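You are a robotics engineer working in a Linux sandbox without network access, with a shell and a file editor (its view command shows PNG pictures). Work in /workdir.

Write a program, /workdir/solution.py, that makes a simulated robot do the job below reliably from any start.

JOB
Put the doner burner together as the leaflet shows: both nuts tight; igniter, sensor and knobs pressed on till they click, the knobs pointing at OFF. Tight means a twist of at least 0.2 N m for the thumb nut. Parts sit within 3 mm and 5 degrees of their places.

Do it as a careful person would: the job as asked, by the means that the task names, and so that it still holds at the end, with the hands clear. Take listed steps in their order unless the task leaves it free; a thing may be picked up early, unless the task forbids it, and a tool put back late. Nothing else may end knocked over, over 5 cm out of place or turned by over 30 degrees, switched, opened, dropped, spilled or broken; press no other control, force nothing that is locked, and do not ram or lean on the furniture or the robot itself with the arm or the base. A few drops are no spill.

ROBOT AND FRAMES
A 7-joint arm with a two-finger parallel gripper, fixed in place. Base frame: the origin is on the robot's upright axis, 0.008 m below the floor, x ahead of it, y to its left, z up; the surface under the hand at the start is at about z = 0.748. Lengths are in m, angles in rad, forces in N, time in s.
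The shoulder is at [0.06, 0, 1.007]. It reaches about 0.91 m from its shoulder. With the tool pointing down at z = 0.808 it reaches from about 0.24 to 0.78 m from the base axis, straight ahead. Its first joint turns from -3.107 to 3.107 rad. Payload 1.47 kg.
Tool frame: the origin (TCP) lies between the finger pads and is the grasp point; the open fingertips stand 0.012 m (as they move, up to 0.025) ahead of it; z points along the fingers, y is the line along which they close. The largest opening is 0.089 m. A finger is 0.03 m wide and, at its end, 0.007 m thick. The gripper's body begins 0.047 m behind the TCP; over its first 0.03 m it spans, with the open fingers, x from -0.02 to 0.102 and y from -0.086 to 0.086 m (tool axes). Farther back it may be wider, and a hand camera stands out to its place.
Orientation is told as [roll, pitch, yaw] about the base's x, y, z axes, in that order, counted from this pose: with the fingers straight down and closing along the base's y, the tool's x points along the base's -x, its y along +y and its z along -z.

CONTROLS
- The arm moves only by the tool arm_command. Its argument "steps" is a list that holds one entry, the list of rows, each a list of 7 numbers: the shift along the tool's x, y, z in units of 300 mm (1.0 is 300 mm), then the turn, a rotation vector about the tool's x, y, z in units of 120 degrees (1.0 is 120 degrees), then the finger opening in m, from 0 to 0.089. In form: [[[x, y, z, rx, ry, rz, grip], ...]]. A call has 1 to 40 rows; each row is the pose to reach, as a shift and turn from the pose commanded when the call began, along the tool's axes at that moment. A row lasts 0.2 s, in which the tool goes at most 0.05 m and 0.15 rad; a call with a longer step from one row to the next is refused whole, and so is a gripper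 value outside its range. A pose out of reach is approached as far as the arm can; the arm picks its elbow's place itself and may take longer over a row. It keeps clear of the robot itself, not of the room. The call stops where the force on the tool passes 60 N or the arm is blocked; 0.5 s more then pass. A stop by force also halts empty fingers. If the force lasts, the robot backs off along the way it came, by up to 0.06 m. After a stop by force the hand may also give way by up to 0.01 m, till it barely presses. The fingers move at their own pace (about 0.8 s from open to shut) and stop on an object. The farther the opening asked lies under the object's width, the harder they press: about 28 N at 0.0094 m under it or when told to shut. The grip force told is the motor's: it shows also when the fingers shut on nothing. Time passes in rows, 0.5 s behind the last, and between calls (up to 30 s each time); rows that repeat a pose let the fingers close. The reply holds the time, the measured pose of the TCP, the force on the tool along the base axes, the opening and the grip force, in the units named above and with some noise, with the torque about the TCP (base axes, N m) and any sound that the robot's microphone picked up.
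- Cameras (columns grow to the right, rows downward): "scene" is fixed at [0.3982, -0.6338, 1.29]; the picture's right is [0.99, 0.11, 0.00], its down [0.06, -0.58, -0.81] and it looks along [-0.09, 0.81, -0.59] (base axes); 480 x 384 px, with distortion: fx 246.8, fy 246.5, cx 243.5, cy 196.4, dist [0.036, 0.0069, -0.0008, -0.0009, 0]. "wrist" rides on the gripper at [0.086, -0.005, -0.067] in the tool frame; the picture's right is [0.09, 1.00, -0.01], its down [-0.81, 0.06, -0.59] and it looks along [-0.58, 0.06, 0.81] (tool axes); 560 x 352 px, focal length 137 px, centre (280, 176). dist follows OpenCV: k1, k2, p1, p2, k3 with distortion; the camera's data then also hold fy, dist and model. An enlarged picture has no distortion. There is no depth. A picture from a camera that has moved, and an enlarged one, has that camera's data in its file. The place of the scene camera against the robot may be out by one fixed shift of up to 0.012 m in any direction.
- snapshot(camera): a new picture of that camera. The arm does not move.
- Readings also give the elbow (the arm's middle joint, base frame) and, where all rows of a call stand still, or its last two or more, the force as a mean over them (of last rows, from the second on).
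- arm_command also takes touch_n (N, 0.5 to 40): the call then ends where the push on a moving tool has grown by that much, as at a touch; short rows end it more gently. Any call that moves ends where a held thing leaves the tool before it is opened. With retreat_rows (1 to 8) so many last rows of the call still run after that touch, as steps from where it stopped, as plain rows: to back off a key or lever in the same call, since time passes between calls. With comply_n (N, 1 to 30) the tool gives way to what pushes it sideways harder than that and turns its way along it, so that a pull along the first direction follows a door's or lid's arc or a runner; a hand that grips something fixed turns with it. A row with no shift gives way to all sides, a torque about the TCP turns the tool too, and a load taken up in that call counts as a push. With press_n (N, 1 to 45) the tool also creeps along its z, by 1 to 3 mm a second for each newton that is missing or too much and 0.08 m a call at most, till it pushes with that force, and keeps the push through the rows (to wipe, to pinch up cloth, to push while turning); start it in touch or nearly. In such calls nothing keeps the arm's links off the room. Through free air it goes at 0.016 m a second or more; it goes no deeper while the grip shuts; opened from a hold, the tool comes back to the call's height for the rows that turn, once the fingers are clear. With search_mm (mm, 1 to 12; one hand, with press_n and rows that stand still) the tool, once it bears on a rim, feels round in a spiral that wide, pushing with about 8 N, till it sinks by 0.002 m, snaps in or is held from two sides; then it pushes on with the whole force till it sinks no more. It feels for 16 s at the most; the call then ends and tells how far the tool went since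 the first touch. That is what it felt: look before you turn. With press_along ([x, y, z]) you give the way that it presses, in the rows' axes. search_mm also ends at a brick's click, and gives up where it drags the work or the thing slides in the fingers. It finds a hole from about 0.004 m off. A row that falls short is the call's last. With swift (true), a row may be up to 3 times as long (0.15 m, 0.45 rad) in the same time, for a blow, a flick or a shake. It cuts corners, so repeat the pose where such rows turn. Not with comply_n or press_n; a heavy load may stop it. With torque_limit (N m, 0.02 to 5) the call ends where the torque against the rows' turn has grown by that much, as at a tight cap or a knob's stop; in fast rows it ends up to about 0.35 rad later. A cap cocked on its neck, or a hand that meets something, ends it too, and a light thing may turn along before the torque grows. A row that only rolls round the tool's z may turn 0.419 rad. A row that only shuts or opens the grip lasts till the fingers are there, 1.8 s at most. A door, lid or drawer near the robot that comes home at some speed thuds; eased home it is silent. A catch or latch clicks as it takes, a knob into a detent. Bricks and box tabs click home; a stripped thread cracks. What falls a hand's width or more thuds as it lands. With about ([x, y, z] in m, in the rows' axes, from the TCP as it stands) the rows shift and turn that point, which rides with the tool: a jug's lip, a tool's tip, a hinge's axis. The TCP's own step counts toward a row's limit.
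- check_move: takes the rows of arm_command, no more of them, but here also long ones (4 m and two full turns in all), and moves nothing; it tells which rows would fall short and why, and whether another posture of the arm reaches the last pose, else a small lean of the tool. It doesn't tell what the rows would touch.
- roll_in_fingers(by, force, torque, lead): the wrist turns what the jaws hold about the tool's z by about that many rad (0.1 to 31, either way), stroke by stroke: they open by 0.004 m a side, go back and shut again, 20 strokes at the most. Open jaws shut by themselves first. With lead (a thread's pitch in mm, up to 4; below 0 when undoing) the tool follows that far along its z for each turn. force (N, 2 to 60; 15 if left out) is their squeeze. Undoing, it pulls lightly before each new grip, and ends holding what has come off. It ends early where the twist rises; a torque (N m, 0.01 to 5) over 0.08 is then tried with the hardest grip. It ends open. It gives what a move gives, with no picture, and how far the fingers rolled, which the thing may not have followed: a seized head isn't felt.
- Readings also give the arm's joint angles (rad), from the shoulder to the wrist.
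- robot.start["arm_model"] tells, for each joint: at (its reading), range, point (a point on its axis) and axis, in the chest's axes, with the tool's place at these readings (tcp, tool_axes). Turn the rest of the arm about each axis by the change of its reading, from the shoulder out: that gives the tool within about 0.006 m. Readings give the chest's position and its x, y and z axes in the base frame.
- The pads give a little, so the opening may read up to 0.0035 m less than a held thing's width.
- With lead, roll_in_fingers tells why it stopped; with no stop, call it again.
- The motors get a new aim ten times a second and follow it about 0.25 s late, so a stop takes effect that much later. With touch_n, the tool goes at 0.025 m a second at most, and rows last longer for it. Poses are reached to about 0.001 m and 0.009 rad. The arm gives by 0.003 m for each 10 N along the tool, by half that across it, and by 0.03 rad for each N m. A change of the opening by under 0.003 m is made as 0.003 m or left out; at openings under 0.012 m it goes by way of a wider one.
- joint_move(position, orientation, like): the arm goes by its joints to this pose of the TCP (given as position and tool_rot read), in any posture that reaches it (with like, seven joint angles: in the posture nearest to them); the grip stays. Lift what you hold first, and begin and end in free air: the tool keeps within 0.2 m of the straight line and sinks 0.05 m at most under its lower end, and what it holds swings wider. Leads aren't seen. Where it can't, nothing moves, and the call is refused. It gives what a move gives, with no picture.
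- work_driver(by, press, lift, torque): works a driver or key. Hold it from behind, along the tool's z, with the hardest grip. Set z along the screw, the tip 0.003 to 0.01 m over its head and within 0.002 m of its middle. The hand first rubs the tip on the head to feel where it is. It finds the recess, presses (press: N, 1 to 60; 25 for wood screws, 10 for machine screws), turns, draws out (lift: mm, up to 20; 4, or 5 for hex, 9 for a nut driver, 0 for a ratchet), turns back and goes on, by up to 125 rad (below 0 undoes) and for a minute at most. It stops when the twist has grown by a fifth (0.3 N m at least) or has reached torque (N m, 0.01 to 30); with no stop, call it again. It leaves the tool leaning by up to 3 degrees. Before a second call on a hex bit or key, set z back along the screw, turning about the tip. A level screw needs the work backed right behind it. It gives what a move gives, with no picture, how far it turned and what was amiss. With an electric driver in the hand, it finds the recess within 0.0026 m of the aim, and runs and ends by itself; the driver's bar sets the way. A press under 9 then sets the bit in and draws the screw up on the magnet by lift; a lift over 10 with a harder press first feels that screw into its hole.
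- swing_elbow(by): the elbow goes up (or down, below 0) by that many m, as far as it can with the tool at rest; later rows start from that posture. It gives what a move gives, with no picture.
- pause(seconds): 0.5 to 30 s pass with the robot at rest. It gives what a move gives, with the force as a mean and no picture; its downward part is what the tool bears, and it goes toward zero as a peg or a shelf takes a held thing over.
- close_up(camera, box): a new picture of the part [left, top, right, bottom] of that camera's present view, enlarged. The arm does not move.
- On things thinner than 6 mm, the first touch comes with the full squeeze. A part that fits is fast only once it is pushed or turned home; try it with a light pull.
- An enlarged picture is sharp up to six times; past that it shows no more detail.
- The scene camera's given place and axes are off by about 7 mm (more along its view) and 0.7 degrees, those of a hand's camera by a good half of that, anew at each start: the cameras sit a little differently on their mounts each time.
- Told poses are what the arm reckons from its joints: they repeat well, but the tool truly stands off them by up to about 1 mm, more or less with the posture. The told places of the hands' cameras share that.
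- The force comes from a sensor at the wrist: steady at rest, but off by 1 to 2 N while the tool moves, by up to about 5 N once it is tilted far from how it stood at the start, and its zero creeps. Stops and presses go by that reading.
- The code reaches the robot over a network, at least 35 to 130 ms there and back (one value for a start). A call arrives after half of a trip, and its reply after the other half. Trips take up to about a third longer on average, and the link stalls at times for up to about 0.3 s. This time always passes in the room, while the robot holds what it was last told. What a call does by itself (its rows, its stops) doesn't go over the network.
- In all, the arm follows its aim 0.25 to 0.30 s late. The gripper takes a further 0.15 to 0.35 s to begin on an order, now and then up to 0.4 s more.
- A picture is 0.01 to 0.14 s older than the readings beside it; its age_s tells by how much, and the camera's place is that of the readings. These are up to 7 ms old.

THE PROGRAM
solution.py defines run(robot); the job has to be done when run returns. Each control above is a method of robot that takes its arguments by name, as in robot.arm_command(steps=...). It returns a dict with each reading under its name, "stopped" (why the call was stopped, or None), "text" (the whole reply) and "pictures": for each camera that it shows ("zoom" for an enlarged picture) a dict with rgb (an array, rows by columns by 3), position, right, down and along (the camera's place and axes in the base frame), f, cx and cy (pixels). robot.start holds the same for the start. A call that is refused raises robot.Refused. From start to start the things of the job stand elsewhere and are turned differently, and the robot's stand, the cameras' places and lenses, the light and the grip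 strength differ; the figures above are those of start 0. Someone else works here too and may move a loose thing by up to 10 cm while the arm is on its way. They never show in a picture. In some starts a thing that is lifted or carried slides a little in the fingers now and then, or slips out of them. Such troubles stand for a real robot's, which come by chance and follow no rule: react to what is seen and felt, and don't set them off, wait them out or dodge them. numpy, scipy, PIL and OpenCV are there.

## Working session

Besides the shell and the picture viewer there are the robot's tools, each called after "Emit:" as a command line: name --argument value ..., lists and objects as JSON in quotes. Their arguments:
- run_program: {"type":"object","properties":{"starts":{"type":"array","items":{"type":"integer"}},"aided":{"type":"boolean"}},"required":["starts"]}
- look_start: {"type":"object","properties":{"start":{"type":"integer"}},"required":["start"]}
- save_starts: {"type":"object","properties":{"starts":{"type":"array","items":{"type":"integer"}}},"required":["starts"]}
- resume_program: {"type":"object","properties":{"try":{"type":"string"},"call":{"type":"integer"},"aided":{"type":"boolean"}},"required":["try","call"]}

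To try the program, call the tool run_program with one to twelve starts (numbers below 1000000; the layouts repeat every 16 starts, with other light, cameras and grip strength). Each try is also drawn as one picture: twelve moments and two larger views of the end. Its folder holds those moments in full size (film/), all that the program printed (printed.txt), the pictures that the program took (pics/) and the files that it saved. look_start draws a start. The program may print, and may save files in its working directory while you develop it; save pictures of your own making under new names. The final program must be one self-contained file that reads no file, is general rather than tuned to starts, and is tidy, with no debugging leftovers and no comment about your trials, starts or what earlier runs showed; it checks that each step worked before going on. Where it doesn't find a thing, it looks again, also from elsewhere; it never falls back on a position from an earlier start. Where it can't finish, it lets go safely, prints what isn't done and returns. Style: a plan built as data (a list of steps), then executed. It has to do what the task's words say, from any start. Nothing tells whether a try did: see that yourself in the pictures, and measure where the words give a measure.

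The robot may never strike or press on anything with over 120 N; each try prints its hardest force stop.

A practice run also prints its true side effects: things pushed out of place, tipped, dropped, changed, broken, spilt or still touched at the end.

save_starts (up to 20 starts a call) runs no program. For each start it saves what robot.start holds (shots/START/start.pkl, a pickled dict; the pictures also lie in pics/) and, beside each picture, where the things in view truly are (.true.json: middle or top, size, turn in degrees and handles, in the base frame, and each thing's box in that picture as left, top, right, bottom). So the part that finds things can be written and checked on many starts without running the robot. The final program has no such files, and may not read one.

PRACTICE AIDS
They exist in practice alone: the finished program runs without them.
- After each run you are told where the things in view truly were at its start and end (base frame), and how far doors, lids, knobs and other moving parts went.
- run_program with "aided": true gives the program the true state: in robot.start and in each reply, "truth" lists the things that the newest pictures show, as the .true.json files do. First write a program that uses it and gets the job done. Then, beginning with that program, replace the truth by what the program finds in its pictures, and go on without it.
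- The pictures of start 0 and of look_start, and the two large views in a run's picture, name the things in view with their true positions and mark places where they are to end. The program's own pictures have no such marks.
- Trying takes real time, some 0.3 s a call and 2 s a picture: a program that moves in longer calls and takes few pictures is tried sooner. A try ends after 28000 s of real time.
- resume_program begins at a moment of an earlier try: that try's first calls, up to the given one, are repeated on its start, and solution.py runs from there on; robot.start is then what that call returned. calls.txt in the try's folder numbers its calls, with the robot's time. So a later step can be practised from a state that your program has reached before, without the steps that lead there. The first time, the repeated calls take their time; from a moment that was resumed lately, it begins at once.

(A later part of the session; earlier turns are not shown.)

View /workdir/tmp/o.png

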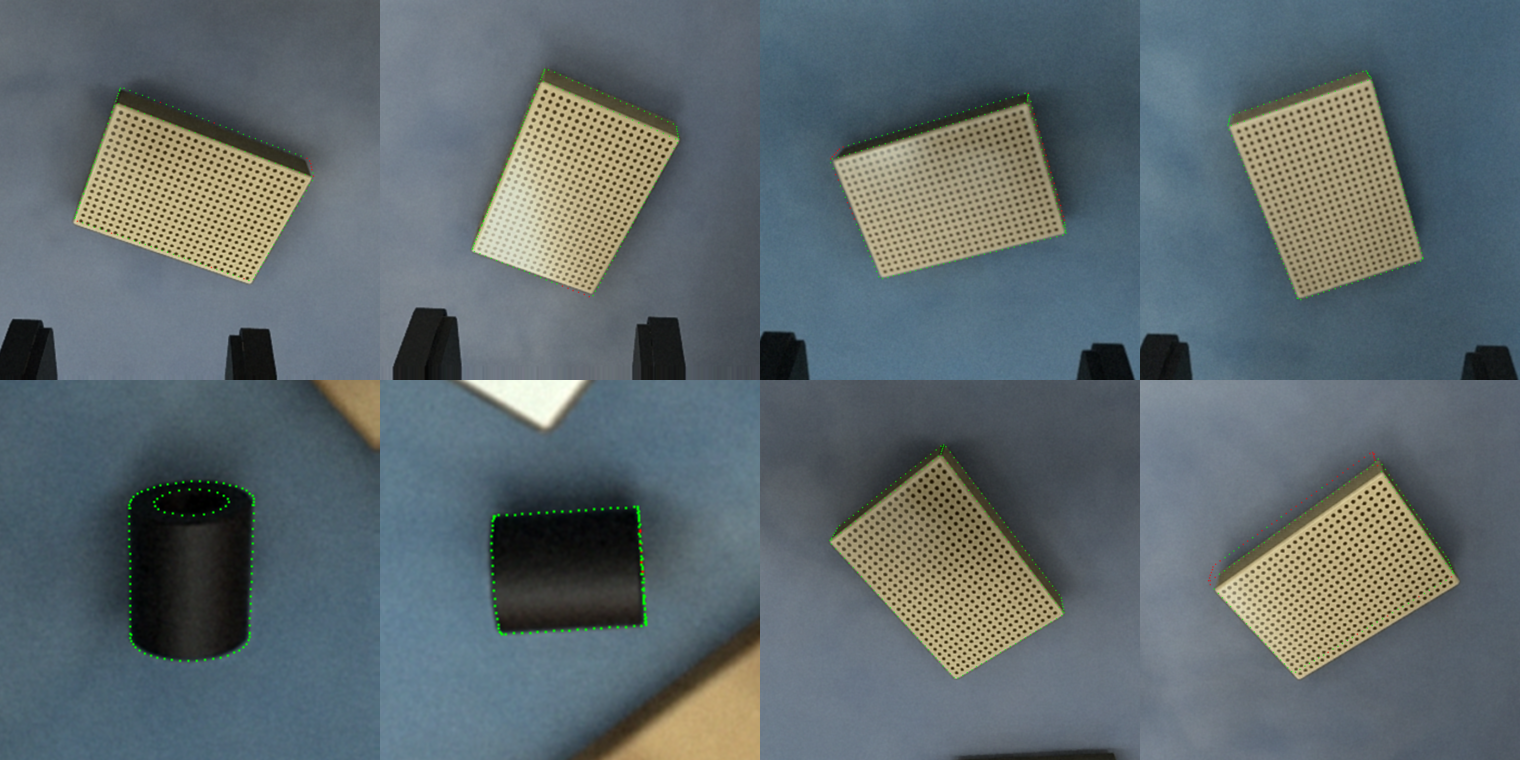

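```bash
cd /workdir && ls && wc -l src/*.py && cat src/a_base.py src/b_solids.py src/c_shapes.py
```

```text
build.py
ctx
dat.py
data
lib.py
ll
mont.py
pics
runs
shots
sm
solution.py
src
start0
tmp
   105 src/a_base.py
   175 src/b_solids.py
   100 src/c_shapes.py
    89 src/collect.py
   160 src/d_vision.py
    73 src/dbg.py
   186 src/e_arm.py
    86 src/exp1.py
    75 src/exp2.py
    26 src/exp3.py
   201 src/f_search.py
    63 src/g_eye.py
   197 src/h_scene.py
   158 src/i_grasps.py
    27 src/j_plan.py
   194 src/k_looking.py
   297 src/l_fitting.py
    35 src/m_run.py
    25 src/xp.py
  2272 total
"""Puts the doner burner together as its leaflet shows.

The hand camera is calibrated on the burner case, every part is found by fitting its
shape to the edges in close-up pictures, and a list of steps (PLAN) is worked through.
Shapes are given in mm at nominal size; everything else is in m, rad, N and the base frame.
"""
from dataclasses import dataclass, field, replace
from functools import cached_property, lru_cache
from itertools import product, takewhile

import cv2
import numpy as np
from scipy import ndimage
from scipy.spatial import KDTree
from scipy.spatial.transform import Rotation

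UP = np.array([0.0, 0.0, 1.0])
MM = 0.001


class Trouble(Exception):
    """An action did not work out; its step may be tried again."""


class Lost(Exception):
    """The job cannot go on."""


# ---------------------------------------------------------------- geometry

def turn(vector):
    return Rotation.from_rotvec(vector).as_matrix()


def turn_z(angle):
    return turn(UP * angle)


def turn_vector(matrix):
    return Rotation.from_matrix(matrix).as_rotvec()


def norm(v):
    return np.linalg.norm(v, axis=-1)


def unit(v):
    v = np.asarray(v, float)
    return v / (norm(v)[..., None] + 1e-12)


def wrap(angle):
    return (angle + np.pi) % (2 * np.pi) - np.pi


def turns(count, first=0.0):
    return first + np.arange(count) * 2 * np.pi / count


def heading(angle):
    return np.stack([np.cos(angle), np.sin(angle), np.zeros_like(angle)], -1)


def bearing(v):
    return np.arctan2(v[1], v[0])


def angle_between(a, b):
    return np.arctan2(norm(np.cross(a, b)), np.dot(a, b))


def swing(a, b):
    """The shortest turn, as a rotation vector, that takes direction a to b."""
    return unit(np.cross(a, b)) * angle_between(a, b)


@dataclass(frozen=True, eq=False)
class Pose:
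    p: np.ndarray = field(default_factory=lambda: np.zeros(3))
    R: np.ndarray = field(default_factory=lambda: np.eye(3))

    def __mul__(self, other):
        return Pose(self.R @ other.p + self.p, self.R @ other.R)

    def inverse(self):
        return Pose(-self.R.T @ self.p, self.R.T)

    def out(self, points):
        return np.asarray(points) @ self.R.T + self.p

    def into(self, points):
        return (np.asarray(points) - self.p) @ self.R

    def shifted(self, by):
        return Pose(self.p + by, self.R)

    def turned(self, vector, about=None):
        about = self.p if about is None else about
        R = turn(vector)
        return Pose(about + R @ (self.p - about), R @ self.R)


def angle_off(a, b):
    """The angle by which two poses are turned against each other."""
    return norm(turn_vector(a.R @ b.R.T))


# ---------------------------------------------------------------- solids and their edges
# An edge sample is a row: point (3), tangent (3), sign. Seen from outside, sign +1 means
# that the side to the left of the tangent is the brighter one, -1 the darker, 0 either.

def line_samples(a, b, step, sign=0):
    a, b = np.asarray(a, float), np.asarray(b, float)
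    n = max(1, int(norm(b - a) / step))
    points = a + np.outer((np.arange(n) + 0.5) / n, b - a)
    return np.column_stack([points, np.tile(unit(b - a), (n, 1)), np.full(n, sign)])


def ring_samples(x, y, z, r, step, sign=0):
    n = max(12, int(2 * np.pi * r / step))
    out = heading(np.arange(n) * 2 * np.pi / n)
    return np.column_stack([out * r + [x, y, z], np.cross(UP, out), np.full(n, sign)])


def rect_samples(x0, x1, y0, y1, z, step, sign=0):
    corners = [(x0, y0, z), (x1, y0, z), (x1, y1, z), (x0, y1, z)]
    return np.vstack([line_samples(corners[i - 1], corners[i], step, sign) for i in range(4)])


def slab(start, way, low, high):
    way = np.where(np.abs(way) < 1e-9, 1e-9, way)
    a, b = (low - start) / way, (high - start) / way
    return np.minimum(a, b), np.maximum(a, b)


class Box:
    def __init__(self, x0, x1, y0, y1, z0, z1, edges="top bottom sides"):
        self.low, self.high = np.array([x0, y0, z0], float), np.array([x1, y1, z1], float)
        self.edges = edges

    def fixed_edges(self, step):
        (x0, y0, z0), (x1, y1, z1) = self.low, self.high
        found = [rect_samples(x0, x1, y0, y1, z, step)
                 for z, name in ((z1, "top"), (z0, "bottom")) if name in self.edges]
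        if "sides" in self.edges:
            found += [line_samples((x, y, z0), (x, y, z1), step) for x in (x0, x1) for y in (y0, y1)]
        return found

    def contour(self, eye, step):
        return []

    def crossing(self, start, way, margin):
        near, far = slab(start, way, self.low - margin, self.high + margin)
        return near.max(-1), far.min(-1)

    def distance(self, points):
        outside = np.maximum(self.low - points, points - self.high)
        return norm(np.maximum(outside, 0)) + np.minimum(outside.max(-1), 0)

    def surface(self, step):
        axes = [np.linspace(a, b, int((b - a) / step) + 2) for a, b in zip(self.low, self.high)]
        points = np.stack(np.meshgrid(*axes), -1).reshape(-1, 3)
        return points[self.distance(points) > -1e-6]


class Cylinder:
    def __init__(self, r, z0, z1, x=0.0, y=0.0, edges="top bottom sides"):
        self.r, self.z0, self.z1, self.xy, self.edges = r, z0, z1, np.array([x, y], float), edges

    def fixed_edges(self, step):
        return [ring_samples(*self.xy, z, self.r, step)
                for z, name in ((self.z1, "top"), (self.z0, "bottom")) if name in self.edges]

    def contour(self, eye, step):
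        to_eye = eye[:2] - self.xy
        if "sides" not in self.edges or norm(to_eye) < 1.5 * self.r:
            return []
        half = np.arccos(self.r / norm(to_eye))
        feet = [self.xy + self.r * heading(bearing(to_eye) + side * half)[:2] for side in (-1, 1)]
        return [line_samples((*foot, self.z0), (*foot, self.z1), step) for foot in feet]

    def crossing(self, start, way, margin):
        near, far = slab(start[..., 2], way[..., 2], self.z0 - margin, self.z1 + margin)
        offset, flat = start[..., :2] - self.xy, way[..., :2]
        a, b = (flat ** 2).sum(-1) + 1e-12, (offset * flat).sum(-1)
        square = b * b - a * ((offset ** 2).sum(-1) - (self.r + margin) ** 2)
        root = np.sign(square) * np.sqrt(np.abs(square))
        return np.maximum(near, (-b - root) / a), np.minimum(far, (-b + root) / a)

    def distance(self, points):
        outside = np.stack([norm(points[..., :2] - self.xy) - self.r,
                            np.maximum(self.z0 - points[..., 2], points[..., 2] - self.z1)], -1)
        return norm(np.maximum(outside, 0)) + np.minimum(outside.max(-1), 0)

    def surface(self, step):
        levels = np.linspace(self.z0, self.z1, int((self.z1 - self.z0) / step) + 2)
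        rings = [(z, self.r) for z in levels] + [(z, self.r / 2) for z in (self.z0, self.z1)]
        return np.vstack([ring_samples(*self.xy, z, r, step)[:, :3] for z, r in rings])


class Shape:
    """A union of solids with marks (prints, holes) on it. A dark shape shows no creases."""

    def __init__(self, solids, marks=(), step=1.5, grain=4.0, dark=False):
        self.solids, self.step, self.dark = solids, step, dark
        self.fixed = np.vstack([e for solid in solids for e in solid.fixed_edges(step)] + [np.zeros((0, 7))])
        self.marks = np.vstack([*marks, np.zeros((0, 7))])
        self.cloud = np.vstack([solid.surface(grain) for solid in solids])
        self.cloud = self.cloud[self.distance(self.cloud) > -0.1]
        self.middle = (self.cloud.min(0) + self.cloud.max(0)) / 2
        self.radius = norm(self.cloud - self.middle).max()
        self.width = np.ptp(self.cloud[:, 1])

    def hides(self, points, eye, margin):
        hidden = np.zeros(points.shape[:-1], bool)
        for solid in self.solids:
            near, far = solid.crossing(points, eye - points, margin)
            hidden |= (far > near) & (far > 0) & (near < 1)
        return hidden

    def visible_edges(self, eye):
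        samples = np.vstack([self.fixed] + [e for s in self.solids for e in s.contour(eye, self.step)])
        if self.dark:
            left = 0.3 * unit(np.cross(eye - samples[:, :3], samples[:, 3:6]))
            covered = [self.hides(2 * (samples[:, :3] + side * left) - eye, eye, 0) for side in (-1, 1)]
            samples[:, 6] = covered[0].astype(float) - covered[1]
            samples = samples[samples[:, 6] != 0]
        samples = np.vstack([samples, self.marks])
        return samples[~self.hides(samples[:, :3], eye, -0.15)]

    def distance(self, points):
        return np.min([solid.distance(points) for solid in self.solids], 0)


@dataclass(frozen=True, eq=False)
class Body:
    """A shape of a given size at a pose."""
    kind: str
    shape: Shape
    pose: Pose
    scale: float = 1.0

    def out(self, points):
        return self.pose.out(np.asarray(points, float) * (self.scale * MM))

    def into(self, points):
        return self.pose.into(points) / (self.scale * MM)

    def at(self, pose):
        return replace(self, pose=pose)

    def distance(self, points):
        return self.shape.distance(self.into(points)) * self.scale * MM

    def hides(self, points, eye, margin=1.0):
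        return self.shape.hides(self.into(points), self.into(eye), margin)

    @property
    def middle(self):
        return self.out(self.shape.middle)

    @property
    def radius(self):
        return self.shape.radius * self.scale * MM

    @property
    def cloud(self):
        return self.out(self.shape.cloud)

    @property
    def bottom(self):
        return self.cloud[:, 2].min()

    @property
    def top(self):
        return self.cloud[:, 2].max()

    @property
    def axis(self):
        return self.pose.R[:, 2]


# ---------------------------------------------------------------- the things of the job
# The case's frame: origin in the middle of its top, x toward the gas inlet, y toward the tiles.

CASE_HEIGHT, STUD_TOP, SOCKET_TOP, STEM_TOP, RIM_TOP = 44.0, 46.0, 14.0, 16.0, 3.6
POCKETS = [(-105, 35), (-35, 35), (35, 35), (105, 35)]
STUDS = [(-162, 35), (162, 35)]
SOCKETS = [(-70, -10), (70, -10)]
DIALS = [(-125, -36), (125, -36)]
BOARD_TOP, REST_TOP = 8.0, 14.0


def case_shape():
    solids = [Box(-178.1, 178.1, -73.4, 74.6, -CASE_HEIGHT, 0, "top"),
              Box(-141.5, 141.5, 8.4, 61.6, 0, RIM_TOP, ""), Box(178, 204, -44, -28, -30, -14, "")]
    marks = [rect_samples(-54.8, 54.8, -67.7, -28.4, 0, 2, -1)]
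    marks += [rect_samples(-141.5, 141.5, 8.4, 61.6, z, 2.5, -1) for z in (0, RIM_TOP)]
    for stud, socket, dial in zip(STUDS, SOCKETS, DIALS):
        solids += [Cylinder(3.8, 0, STUD_TOP - 0.8, *stud), Cylinder(7.85, 0, SOCKET_TOP, *socket),
                   Cylinder(6.5, 0, 5, *dial, ""), Cylinder(2.8, 5, STEM_TOP - 0.3, *dial, "top sides")]
        marks += [ring_samples(*dial, 0, 33.5, 3), ring_samples(*socket, SOCKET_TOP, 3.3, 1.5, -1)]
    return Shape(solids, marks, step=2.0, grain=6.0)


def guard_shape():
    frame = [(147.6, 176, -28, 28), (-176, -147.6, -28, 28), (-149, 149, 25, 28), (-149, 149, -28, -25)]
    marks = [line_samples((x + side, -23, 5.6), (x + side, 23, 5.6), 11)
             for x in 14.95 * np.arange(-9, 10) for side in (-1.15, 1.15)]
    marks += [line_samples((x, -25, 7.8), (x, 25, 7.8), 0.8) for x in (-176, -147.6, 147.6, 176)]
    marks += [ring_samples(x, 0, 7.8, 4.6, 0.5) for x, _ in STUDS]
    solids = [Box(*extent, 0.5, 7.8, "top bottom") for extent in frame] + [Box(-149, 149, -26, 26, 3, 5.6, "")]
    return Shape(solids, marks, step=6.0)


def probe_shape(tip_radius, tip_top):
    return Shape([Cylinder(3, 0, 13, edges="bottom sides"), Cylinder(6, 11.8, 36),
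                  Cylinder(3.5, 36, 38.5, edges=""), Cylinder(tip_radius, 38.5, tip_top, edges="top sides")],
                 step=1.0, grain=3.0)


def board_shape():
    posts = [Cylinder(3.2, BOARD_TOP, 16, x, 42, "") for x in (-86, -30)]
    posts += [Cylinder(7, BOARD_TOP, 22, x, 42, "top") for x in (28, 85)]
    return Shape([Box(-114.5, 114.5, -74.5, 74.5, 0, BOARD_TOP - 0.4, "top")] + posts,
                 [ring_samples(x, 42, 22, 3.6, 1.0, -1) for x in (28, 85)], step=4.0, grain=5.0)


SHAPES = {
    "case": case_shape(),
    "board": board_shape(),
    "rest": Shape([Box(99, 111, -36, 36, 0, REST_TOP, "top"), Box(-111, -99, -36, 36, 0, REST_TOP, "top"),
                   Box(-100, 100, -7, 7, 0, 4, "top")], step=3.0),
    "guard": guard_shape(),
    "tile": Shape([Box(-32.4, 32.4, -22.4, 22.4, 0.4, 12.5)], step=2.0),
    "igniter": probe_shape(1.33, 49.5),
    "sensor": probe_shape(2.3, 48.5),
    "spacer": Shape([Cylinder(8.9, 0.2, 21.8)], [ring_samples(0, 0, 21.8, 5.3, 1.5, -1),
                                                 ring_samples(0, 0, 0.2, 5.3, 1.5, 1)], 1.2, 3.0, dark=True),
    "nut": Shape([Cylinder(13.45, 4, 14), Cylinder(8, 0, 4, edges="bottom sides")],
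                 [ring_samples(0, 0, 14, 4.4, 0.8, -1), ring_samples(0, 0, 0, 4.4, 0.8, 1)], 1.3, 3.0),
    "knob": Shape([Cylinder(19, 0, 11.4), Box(-5.4, 5.4, -17.4, 17.4, 10.4, 26.8)],
                  [rect_samples(-1.42, 1.42, 2.9, 16.2, 28, 0.6, 1)], dark=True),
}


# ---------------------------------------------------------------- the hand

def tip_depth(opening):
    """How far the fingertips stand ahead of the TCP; they swing on links."""
    return np.sqrt(0.055 ** 2 - (opening / 2 - 0.0092) ** 2) - 0.0304


def mirrored(x0, x1, y0, y1, z0, z1):
    return [Box(x0, x1, y0, y1, z0, z1), Box(x0, x1, -y1, -y0, z0, z1)]


def finger_outline(opening):
    """The ends of the fingers as the hand camera sees them."""
    y, z = opening / MM / 2, tip_depth(opening) / MM - 1.8
    shape = Shape(mirrored(-14.3, 13.5, y, y + 1.1, z - 34, z + 1) + mirrored(-16.8, 16.1, y + 1, y + 6.9, z - 34, z),
                  step=0.7, grain=20, dark=True)
    shape.fixed = shape.fixed[shape.fixed[:, 2] > z - 14]
    return shape


@lru_cache(maxsize=256)
def hand_shape(opening_mm, whole):
    """The room that the fingers and the gripper take; whole: with the camera and the wrist."""
    y, z = opening_mm / 2, tip_depth(opening_mm * MM) / MM
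    solids = (mirrored(-16, 16, y, y + 7, z - 18, z) + mirrored(-16.5, 16.5, y, y + 12, z - 36, z - 18)
              + mirrored(-19, 19, y, y + 24, z - 52, z - 36) + mirrored(-19, 19, min(y, 12), y + 42, -47, z - 52)
              + [Box(-30, 30, -86, 86, -77, -47)])
    if whole:
        solids += [Box(30, 104, -32, 32, -115, -47), Box(-45, 60, -62, 62, -300, -77)]
    return Shape(solids, grain=300)


def hand(tool, opening, whole=True):
    return Body("hand", hand_shape(round(opening / MM), whole), tool)
```

```bash
cd /workdir && cat src/d_vision.py src/e_arm.py
```

```text
# ---------------------------------------------------------------- pictures and shape fitting

class View:
    """A picture with its camera; mount corrects the camera's told pose."""

    def __init__(self, picture, mount=Pose(), blockers=()):
        self.rgb = np.asarray(picture["rgb"], np.float32)
        self.height, self.width = self.rgb.shape[:2]
        self.f, self.centre = picture["f"], np.array([picture["cx"], picture["cy"]]) - 0.5
        axes = np.column_stack([picture["right"], picture["down"], picture["along"]])
        self.told = Pose(np.array(picture["position"], float), Rotation.from_matrix(axes).as_matrix())
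        self.pose = self.told * mount
        self.blockers = list(blockers)
        self.layers = {}

    def project(self, points, pose=None):
        q = (pose or self.pose).into(points)
        return self.centre + self.f * q[..., :2] / np.maximum(q[..., 2:], 1e-4)

    def onto_level(self, pixels, z):
        flat = (np.asarray(pixels, float) - self.centre) / self.f
        rays = np.concatenate([flat, np.ones_like(flat[..., :1])], -1) @ self.pose.R.T
        return self.pose.p + rays * (z - self.pose.p[2]) / np.minimum(rays[..., 2:], -1e-3)

    def holds(self, pixels, border=1):
        return ((pixels >= border) & (pixels <= [self.width - 1 - border, self.height - 1 - border])).all(-1)

    def sees(self, points, others=()):
        seen = self.holds(self.project(points), 2)
        for body in [*self.blockers, *others]:
            seen &= ~body.hides(points, self.pose.p)
        return seen

    def pixel_size(self, points):
        return np.maximum(self.pose.into(points)[..., 2], 0.02) / self.f

    def layer(self, blur):
        """Brightness and two colour differences, blurred."""
        blur = 0.7 * 1.5 ** max(0, round(np.log(max(blur, 0.1) / 0.7) / np.log(1.5)))
        if blur not in self.layers:
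            mix = np.array([[0.33, 0.34, 0.33], [1.0, 0.0, -1.0], [0.6, -1.2, 0.6]], np.float32)
            self.layers[blur] = cv2.GaussianBlur(self.rgb @ mix.T, (0, 0), blur)
        return self.layers[blur], blur


def sample(image, pixels):
    """Bilinear look-up at pixels of any array shape (..., 2)."""
    flat = pixels.reshape(-1, 2).astype(np.float32)
    padded = np.vstack([flat, np.zeros((-len(flat) % 512 or 512, 2), np.float32)]).reshape(-1, 512, 2)
    values = cv2.remap(image, padded, None, cv2.INTER_LINEAR, borderMode=cv2.BORDER_REPLICATE)
    return values.reshape(-1, *image.shape[2:])[:len(flat)].reshape(*pixels.shape[:-1], *image.shape[2:])


@dataclass
class Edges:
    """The visible edge samples of a body in one view, and where the picture shows them."""
    local: np.ndarray
    pixels: np.ndarray
    normals: np.ndarray
    signs: np.ndarray
    sizes: np.ndarray
    found: np.ndarray = None
    weights: np.ndarray = None


def expected_edges(view, body, others=()):
    samples = body.shape.visible_edges(body.into(view.pose.p))
    samples = samples[view.sees(body.out(samples[:, :3]), others)]
    points = body.out(samples[:, :3])
    pixels = view.project(points)
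    along = unit(view.project(body.out(samples[:, :3] + 0.1 * samples[:, 3:6])) - pixels)
    normals = np.column_stack([along[:, 1], -along[:, 0]])
    return Edges(samples[:, :3], pixels, normals, samples[:, 6], view.pixel_size(points))


def colour_step(image, spots, gap, signs):
    """The size of the colour step of the wanted sign across the spots: plain and as a contrast."""
    ahead, behind = sample(image, spots + gap), sample(image, spots - gap)
    step = ahead - behind
    size = np.sqrt(np.einsum("...i,...i", step, step)) * (step[..., 0] * signs >= 0)
    return size, size / (40 + (ahead[..., 0] + behind[..., 0]) / 2)


def clearness(contrast):
    return contrast ** 2 / (contrast ** 2 + 0.05 ** 2)


def find_edges(view, body, window, others=()):
    """Looks up to window (m) to either side of each expected edge sample."""
    edges = expected_edges(view, body, others)
    if len(edges.local) == 0:
        return replace(edges, found=edges.pixels, weights=np.zeros(0))
    reach = np.maximum(window / edges.sizes, 1.5)
    image, blur = view.layer(np.median(reach) / 8)
    grid = np.linspace(-1.0, 1.0, 25)
    normals = edges.normals[:, None]
    spots = edges.pixels[:, None] + (reach[:, None] * grid)[..., None] * normals
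    gap = (0.5 + 0.8 * blur) * normals
    size, contrast = colour_step(image, spots, gap, edges.signs[:, None])
    left, middle, right = size[:, :-2], size[:, 1:-1], size[:, 2:]
    merit = ((middle >= left) & (middle > right)) * np.sqrt(contrast[:, 1:-1]) * np.exp(-grid[1:-1] ** 2)
    rows, best = np.arange(len(merit)), merit.argmax(1)
    a, b, c = left[rows, best], middle[rows, best], right[rows, best]
    offset = grid[best + 1] + np.clip((c - a) / (2 * (2 * b - a - c) + 1e-9), -0.5, 0.5) * (grid[1] - grid[0])
    edges.found = edges.pixels + (offset * reach)[:, None] * edges.normals
    edges.weights = clearness(contrast[rows, best + 1]) * (merit[rows, best] > 0) * view.holds(edges.found)
    return edges


def edge_errors(view, body, edges, camera=None):
    moved = view.project(body.out(edges.local), camera) - edges.found
    return (moved * edges.normals).sum(1) * edges.sizes


def robust_solve(errors_of, x, found, window, spread, rounds=4):
    """A Gauss-Newton step with Cauchy weights; spread is how far each unknown may be from zero."""
    weights = np.concatenate([edges.weights for edges in found])
    tolerance = np.maximum(0.3 * window, 0.4 * np.concatenate([edges.sizes for edges in found]))
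    errors = errors_of(x)
    jacobian = np.column_stack([(errors_of(x + d) - errors) / 1e-5 for d in 1e-5 * np.eye(len(x))])
    prior = 1 / np.maximum(spread, 1e-9) ** 2
    move = np.zeros(len(x))
    for _ in range(rounds):
        w = weights / (1 + ((errors + jacobian @ move) / tolerance) ** 2) / (3 * tolerance) ** 2
        move = -np.linalg.solve((jacobian.T * w) @ jacobian + np.diag(prior),
                                jacobian.T @ (w * errors) + prior * x)
    return x + move


def displaced(body, x, axes=np.eye(3)):
    """The body shifted by x[:3], turned about its middle by x[3:6] and grown by x[6]."""
    pose = body.pose.turned(axes @ x[3:6], body.middle).shifted(axes @ x[:3])
    return replace(body, pose=pose, scale=body.scale * (1 + x[6]))


def match(views, body, others=()):
    """The share of the body's expected edges that the views show where they should be."""
    hits = []
    for view in views:
        edges = find_edges(view, body, 0.8 * MM, others)
        tolerance = np.maximum(0.6 * MM, 1.0 * edges.sizes)
        hits.append(edges.weights * np.exp(-(edge_errors(view, body, edges) / tolerance) ** 2))
    hits = np.concatenate(hits)
    return hits.sum() / (len(hits) + 5)


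def fit(views, body, spread, windows=(4, 2.5, 1.5, 1, 0.7), others=(), axes=np.eye(3)):
    """Moves the body onto its edges. Spread: freedom in shift (3), turn (3) and size."""
    x = np.zeros(7)
    for window in windows:
        found = [find_edges(view, displaced(body, x, axes), window * MM, others) for view in views]

        def errors_of(y):
            moved = displaced(body, y, axes)
            return np.concatenate([edge_errors(view, moved, edges) for view, edges in zip(views, found)])

        x = robust_solve(errors_of, x, found, window * MM, np.asarray(spread, float))
    return displaced(body, x, axes)


# ---------------------------------------------------------------- the arm

FINGERS_DOWN = np.diag([-1.0, 1.0, -1.0])
SHOULDER = np.array([0.06, 0.0, 1.007])
WIDE_OPEN = 0.089
ROW_SHIFT, ROW_TURN, MOST_ROWS = 0.045, 0.14, 40
MOST_STRETCH, MOST_ROLL = 0.642, 2.65
HARDEST_PUSH = 50.0


def attitude(yaw, lean=(0.0, 0.0, 0.0)):
    """Tool axes: fingers down, turned by yaw, then leaned by a level rotation vector."""
    return turn(lean) @ turn_z(yaw) @ FINGERS_DOWN


def yaw_and_lean(R):
    lean = swing(-UP, R[:, 2])
    return bearing(-(turn(-lean) @ R)[:, 0]), lean


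def wrist_offset(pose):
    return pose.p - 0.247 * pose.R[:, 2] - SHOULDER


def stretch(pose):
    """The distance from the shoulder to the wrist's joint that the pose takes."""
    offset = wrist_offset(pose)
    along = offset @ pose.R[:, 2]
    return np.hypot(along, np.sqrt(max(offset @ offset - along ** 2, 0)) - 0.076)


def roll(pose):
    """Roughly the angle of the last joint; zero where the hand camera points away from the robot."""
    return wrap(bearing(wrist_offset(pose)) - np.pi - yaw_and_lean(pose.R)[0])


def reachable(pose):
    return stretch(pose) < MOST_STRETCH and abs(roll(pose)) < MOST_ROLL and norm(wrist_offset(pose)[:2]) > 0.19


def outward(point, angle):
    """The rotation vector that leans the fingers away from the robot."""
    return np.cross(heading(bearing(point - SHOULDER)), UP) * angle


def leaned(pose, about=None, most_stretch=MOST_STRETCH):
    """The pose leaned outward about a point just as far as the arm needs to reach it."""
    step = outward(pose.p, 0.01)
    for _ in range(100):
        if stretch(pose) < most_stretch:
            break
        pose = pose.turned(step, about)
    return pose


def poses_between(a, b, pace=ROW_SHIFT):
    """Poses on the straight way from a to b, turning the way that the last joint allows."""
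    (yaw, lean), (last_yaw, last_lean) = yaw_and_lean(a.R), yaw_and_lean(b.R)
    allowed = wrap(bearing(wrist_offset(b)) - bearing(wrist_offset(a))) - roll(b) + roll(a)
    change = allowed + wrap(last_yaw - yaw - allowed)
    n = int(max(norm(b.p - a.p) / pace, (abs(change) + norm(last_lean - lean)) / ROW_TURN)) + 1
    poses = [Pose(a.p + t * (b.p - a.p), attitude(yaw + t * change, lean + t * (last_lean - lean)))
             for t in np.arange(1, n + 1) / n]
    return [leaned(pose, most_stretch=MOST_STRETCH + 0.003) for pose in poses]


class Arm:
    """Moves the tool to poses in the base frame and keeps the last readings."""

    def __init__(self, robot):
        self.robot = robot
        self.opening = WIDE_OPEN
        self.heard = ""
        self.read(robot.start)
        self.aim = self.pose

    def read(self, reply):
        self.reply = reply
        self.pose = Pose(np.array(reply["position"], float),
                         Rotation.from_euler("xyz", reply["tool_rot"]).as_matrix() @ FINGERS_DOWN)
        self.force = np.array(reply.get("mean force", reply["ft_force"]), float)
        self.torque = np.array(reply["ft_torque"], float)
        self.width = reply["grip_width"]
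        self.heard += "".join(line for line in reply["text"].splitlines() if line.startswith("heard"))
        return reply

    def follow(self, poses, **options):
        """Runs through the poses, a row each. Tells whether the call was stopped on its way."""
        for first in range(0, len(poses), MOST_ROWS):
            part = poses[first:first + MOST_ROWS]
            steps = [self.aim.inverse() * pose for pose in part]
            rows = [[*(s.p / 0.3), *(turn_vector(s.R) / np.radians(120)), self.opening] for s in steps]
            reply = self.read(self.robot.arm_command(steps=[np.round(rows, 8).tolist()], **options))
            self.aim = part[-1]
            if reply["stopped"] or "out of reach" in reply["text"]:
                self.aim = self.pose
                return True
        return False

    def move(self, pose, pace=ROW_SHIFT, **options):
        return self.follow(poses_between(self.aim, pose, pace), **options)

    def grip(self, opening):
        self.opening = float(np.clip(opening, 0, WIDE_OPEN))
        self.follow([self.aim] * 2)
        return self.width

    def go(self, pose, pace=ROW_SHIFT):
        if self.move(pose, pace) and self.reply["stopped"]:
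            raise Trouble(f"the arm was stopped ({self.reply['stopped']})")

    def settle(self, pose):
        """Goes to a pose in free air and takes out what is left of the error."""
        self.go(pose, 0.02)
        for _ in range(2):
            shift, twist = self.pose.p - pose.p, turn_vector(self.pose.R @ pose.R.T)
            if norm(shift) < 0.7 * MM and norm(twist) < 0.008:
                break
            self.aim = pose.shifted(0.8 * shift).turned(0.8 * twist)
            self.go(pose)

    def lower(self, pose, pace=0.003):
        """Goes slowly to the pose or till something bears the tool. Gives the height that is left."""
        for _ in range(5):
            height = self.pose.p[2]
            if not self.move(pose, pace, touch_n=3.5) or height - self.pose.p[2] < MM:
                break
        return self.pose.p[2] - pose.p[2]

    def insert(self, pose, near_enough, searches):
        """Lowers the tool to the pose, feeling for the way where it sticks. Tells whether it came near enough."""
        left = self.lower(pose)
        for _ in range(searches):
            if left > near_enough:
                self.follow([self.aim] * 5, press_n=6, press_along=(-UP @ self.aim.R).tolist(), search_mm=3.5)
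                self.aim = self.pose
                left = self.lower(self.aim.shifted(UP * (pose.p - self.aim.p)))
        return left <= near_enough

    def push_till_snap(self):
        """Pushes down harder and harder, steering against the arm's bending, and eases off the same way."""
        start, free = self.pose, self.force
        aims, bends, pushes = [self.aim], [], []
        drift = np.zeros(3)
        while "snap" not in self.heard and norm(self.aim.p - self.pose.p) < 0.032 and start.p[2] - self.pose.p[2] < 0.01:
            astray = (self.pose.p - start.p - 0.3 * MM * (self.force - free)) * [1, 1, 0]
            drift += 0.3 * astray
            askew = turn_vector(self.pose.R @ start.R.T)
            aims.append(self.aim.shifted(-0.0018 * UP - 0.7 * astray - drift).turned(-0.7 * askew))
            if self.follow(aims[-1:]):
                break
            bends.append([*(self.aim.p - self.pose.p), *turn_vector(self.aim.R @ self.pose.R.T)])
            pushes.append(self.force[2] - free[2])
            if max(pushes) < 2.5:
                del aims[:-1]
        way = aims[::-1]
        if "snap" not in self.heard and pushes and 15 < pushes[-1] < HARDEST_PUSH:
            give = np.polyfit(pushes, bends, 1)[0]
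            further = [way[0].shifted(more * give[:3]).turned(more * give[3:])
                       for more in np.linspace(0, HARDEST_PUSH - pushes[-1], 9)]
            way = further + further[-1:] * 3 + further[::-2] + way
        self.follow(way)

    def swing_to(self, pose):
        """Goes by the joints to a pose high in free air, ending with the elbow up."""
        like = [bearing(wrist_offset(pose)), 0.1, 0, 1.9, 0, 1.2, roll(pose)]
        orientation = Rotation.from_matrix(pose.R @ FINGERS_DOWN).as_euler("xyz")
        try:
            self.read(self.robot.joint_move(position=pose.p.tolist(), orientation=orientation.tolist(),
                                            like=np.array(like).tolist()))
            self.aim = self.pose
        except self.robot.Refused:
            self.go(pose)

    def unfold(self):
        """Takes up an easy posture from which all of the table is in reach."""
        angle = np.clip(bearing(self.pose.p - SHOULDER), -1, 1)
        self.swing_to(Pose(SHOULDER + 0.45 * heading(angle) + 0.1 * UP, attitude(angle - np.pi)))

    def keep_elbow_up(self):
        """Raises the elbow if it has swung aside. Tells whether the posture is a good one."""
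        if abs(self.reply["joint angles"][2]) > 0.6:
            self.read(self.robot.swing_elbow(by=0.2))
        return abs(self.reply["joint angles"][2]) < 1.0
```

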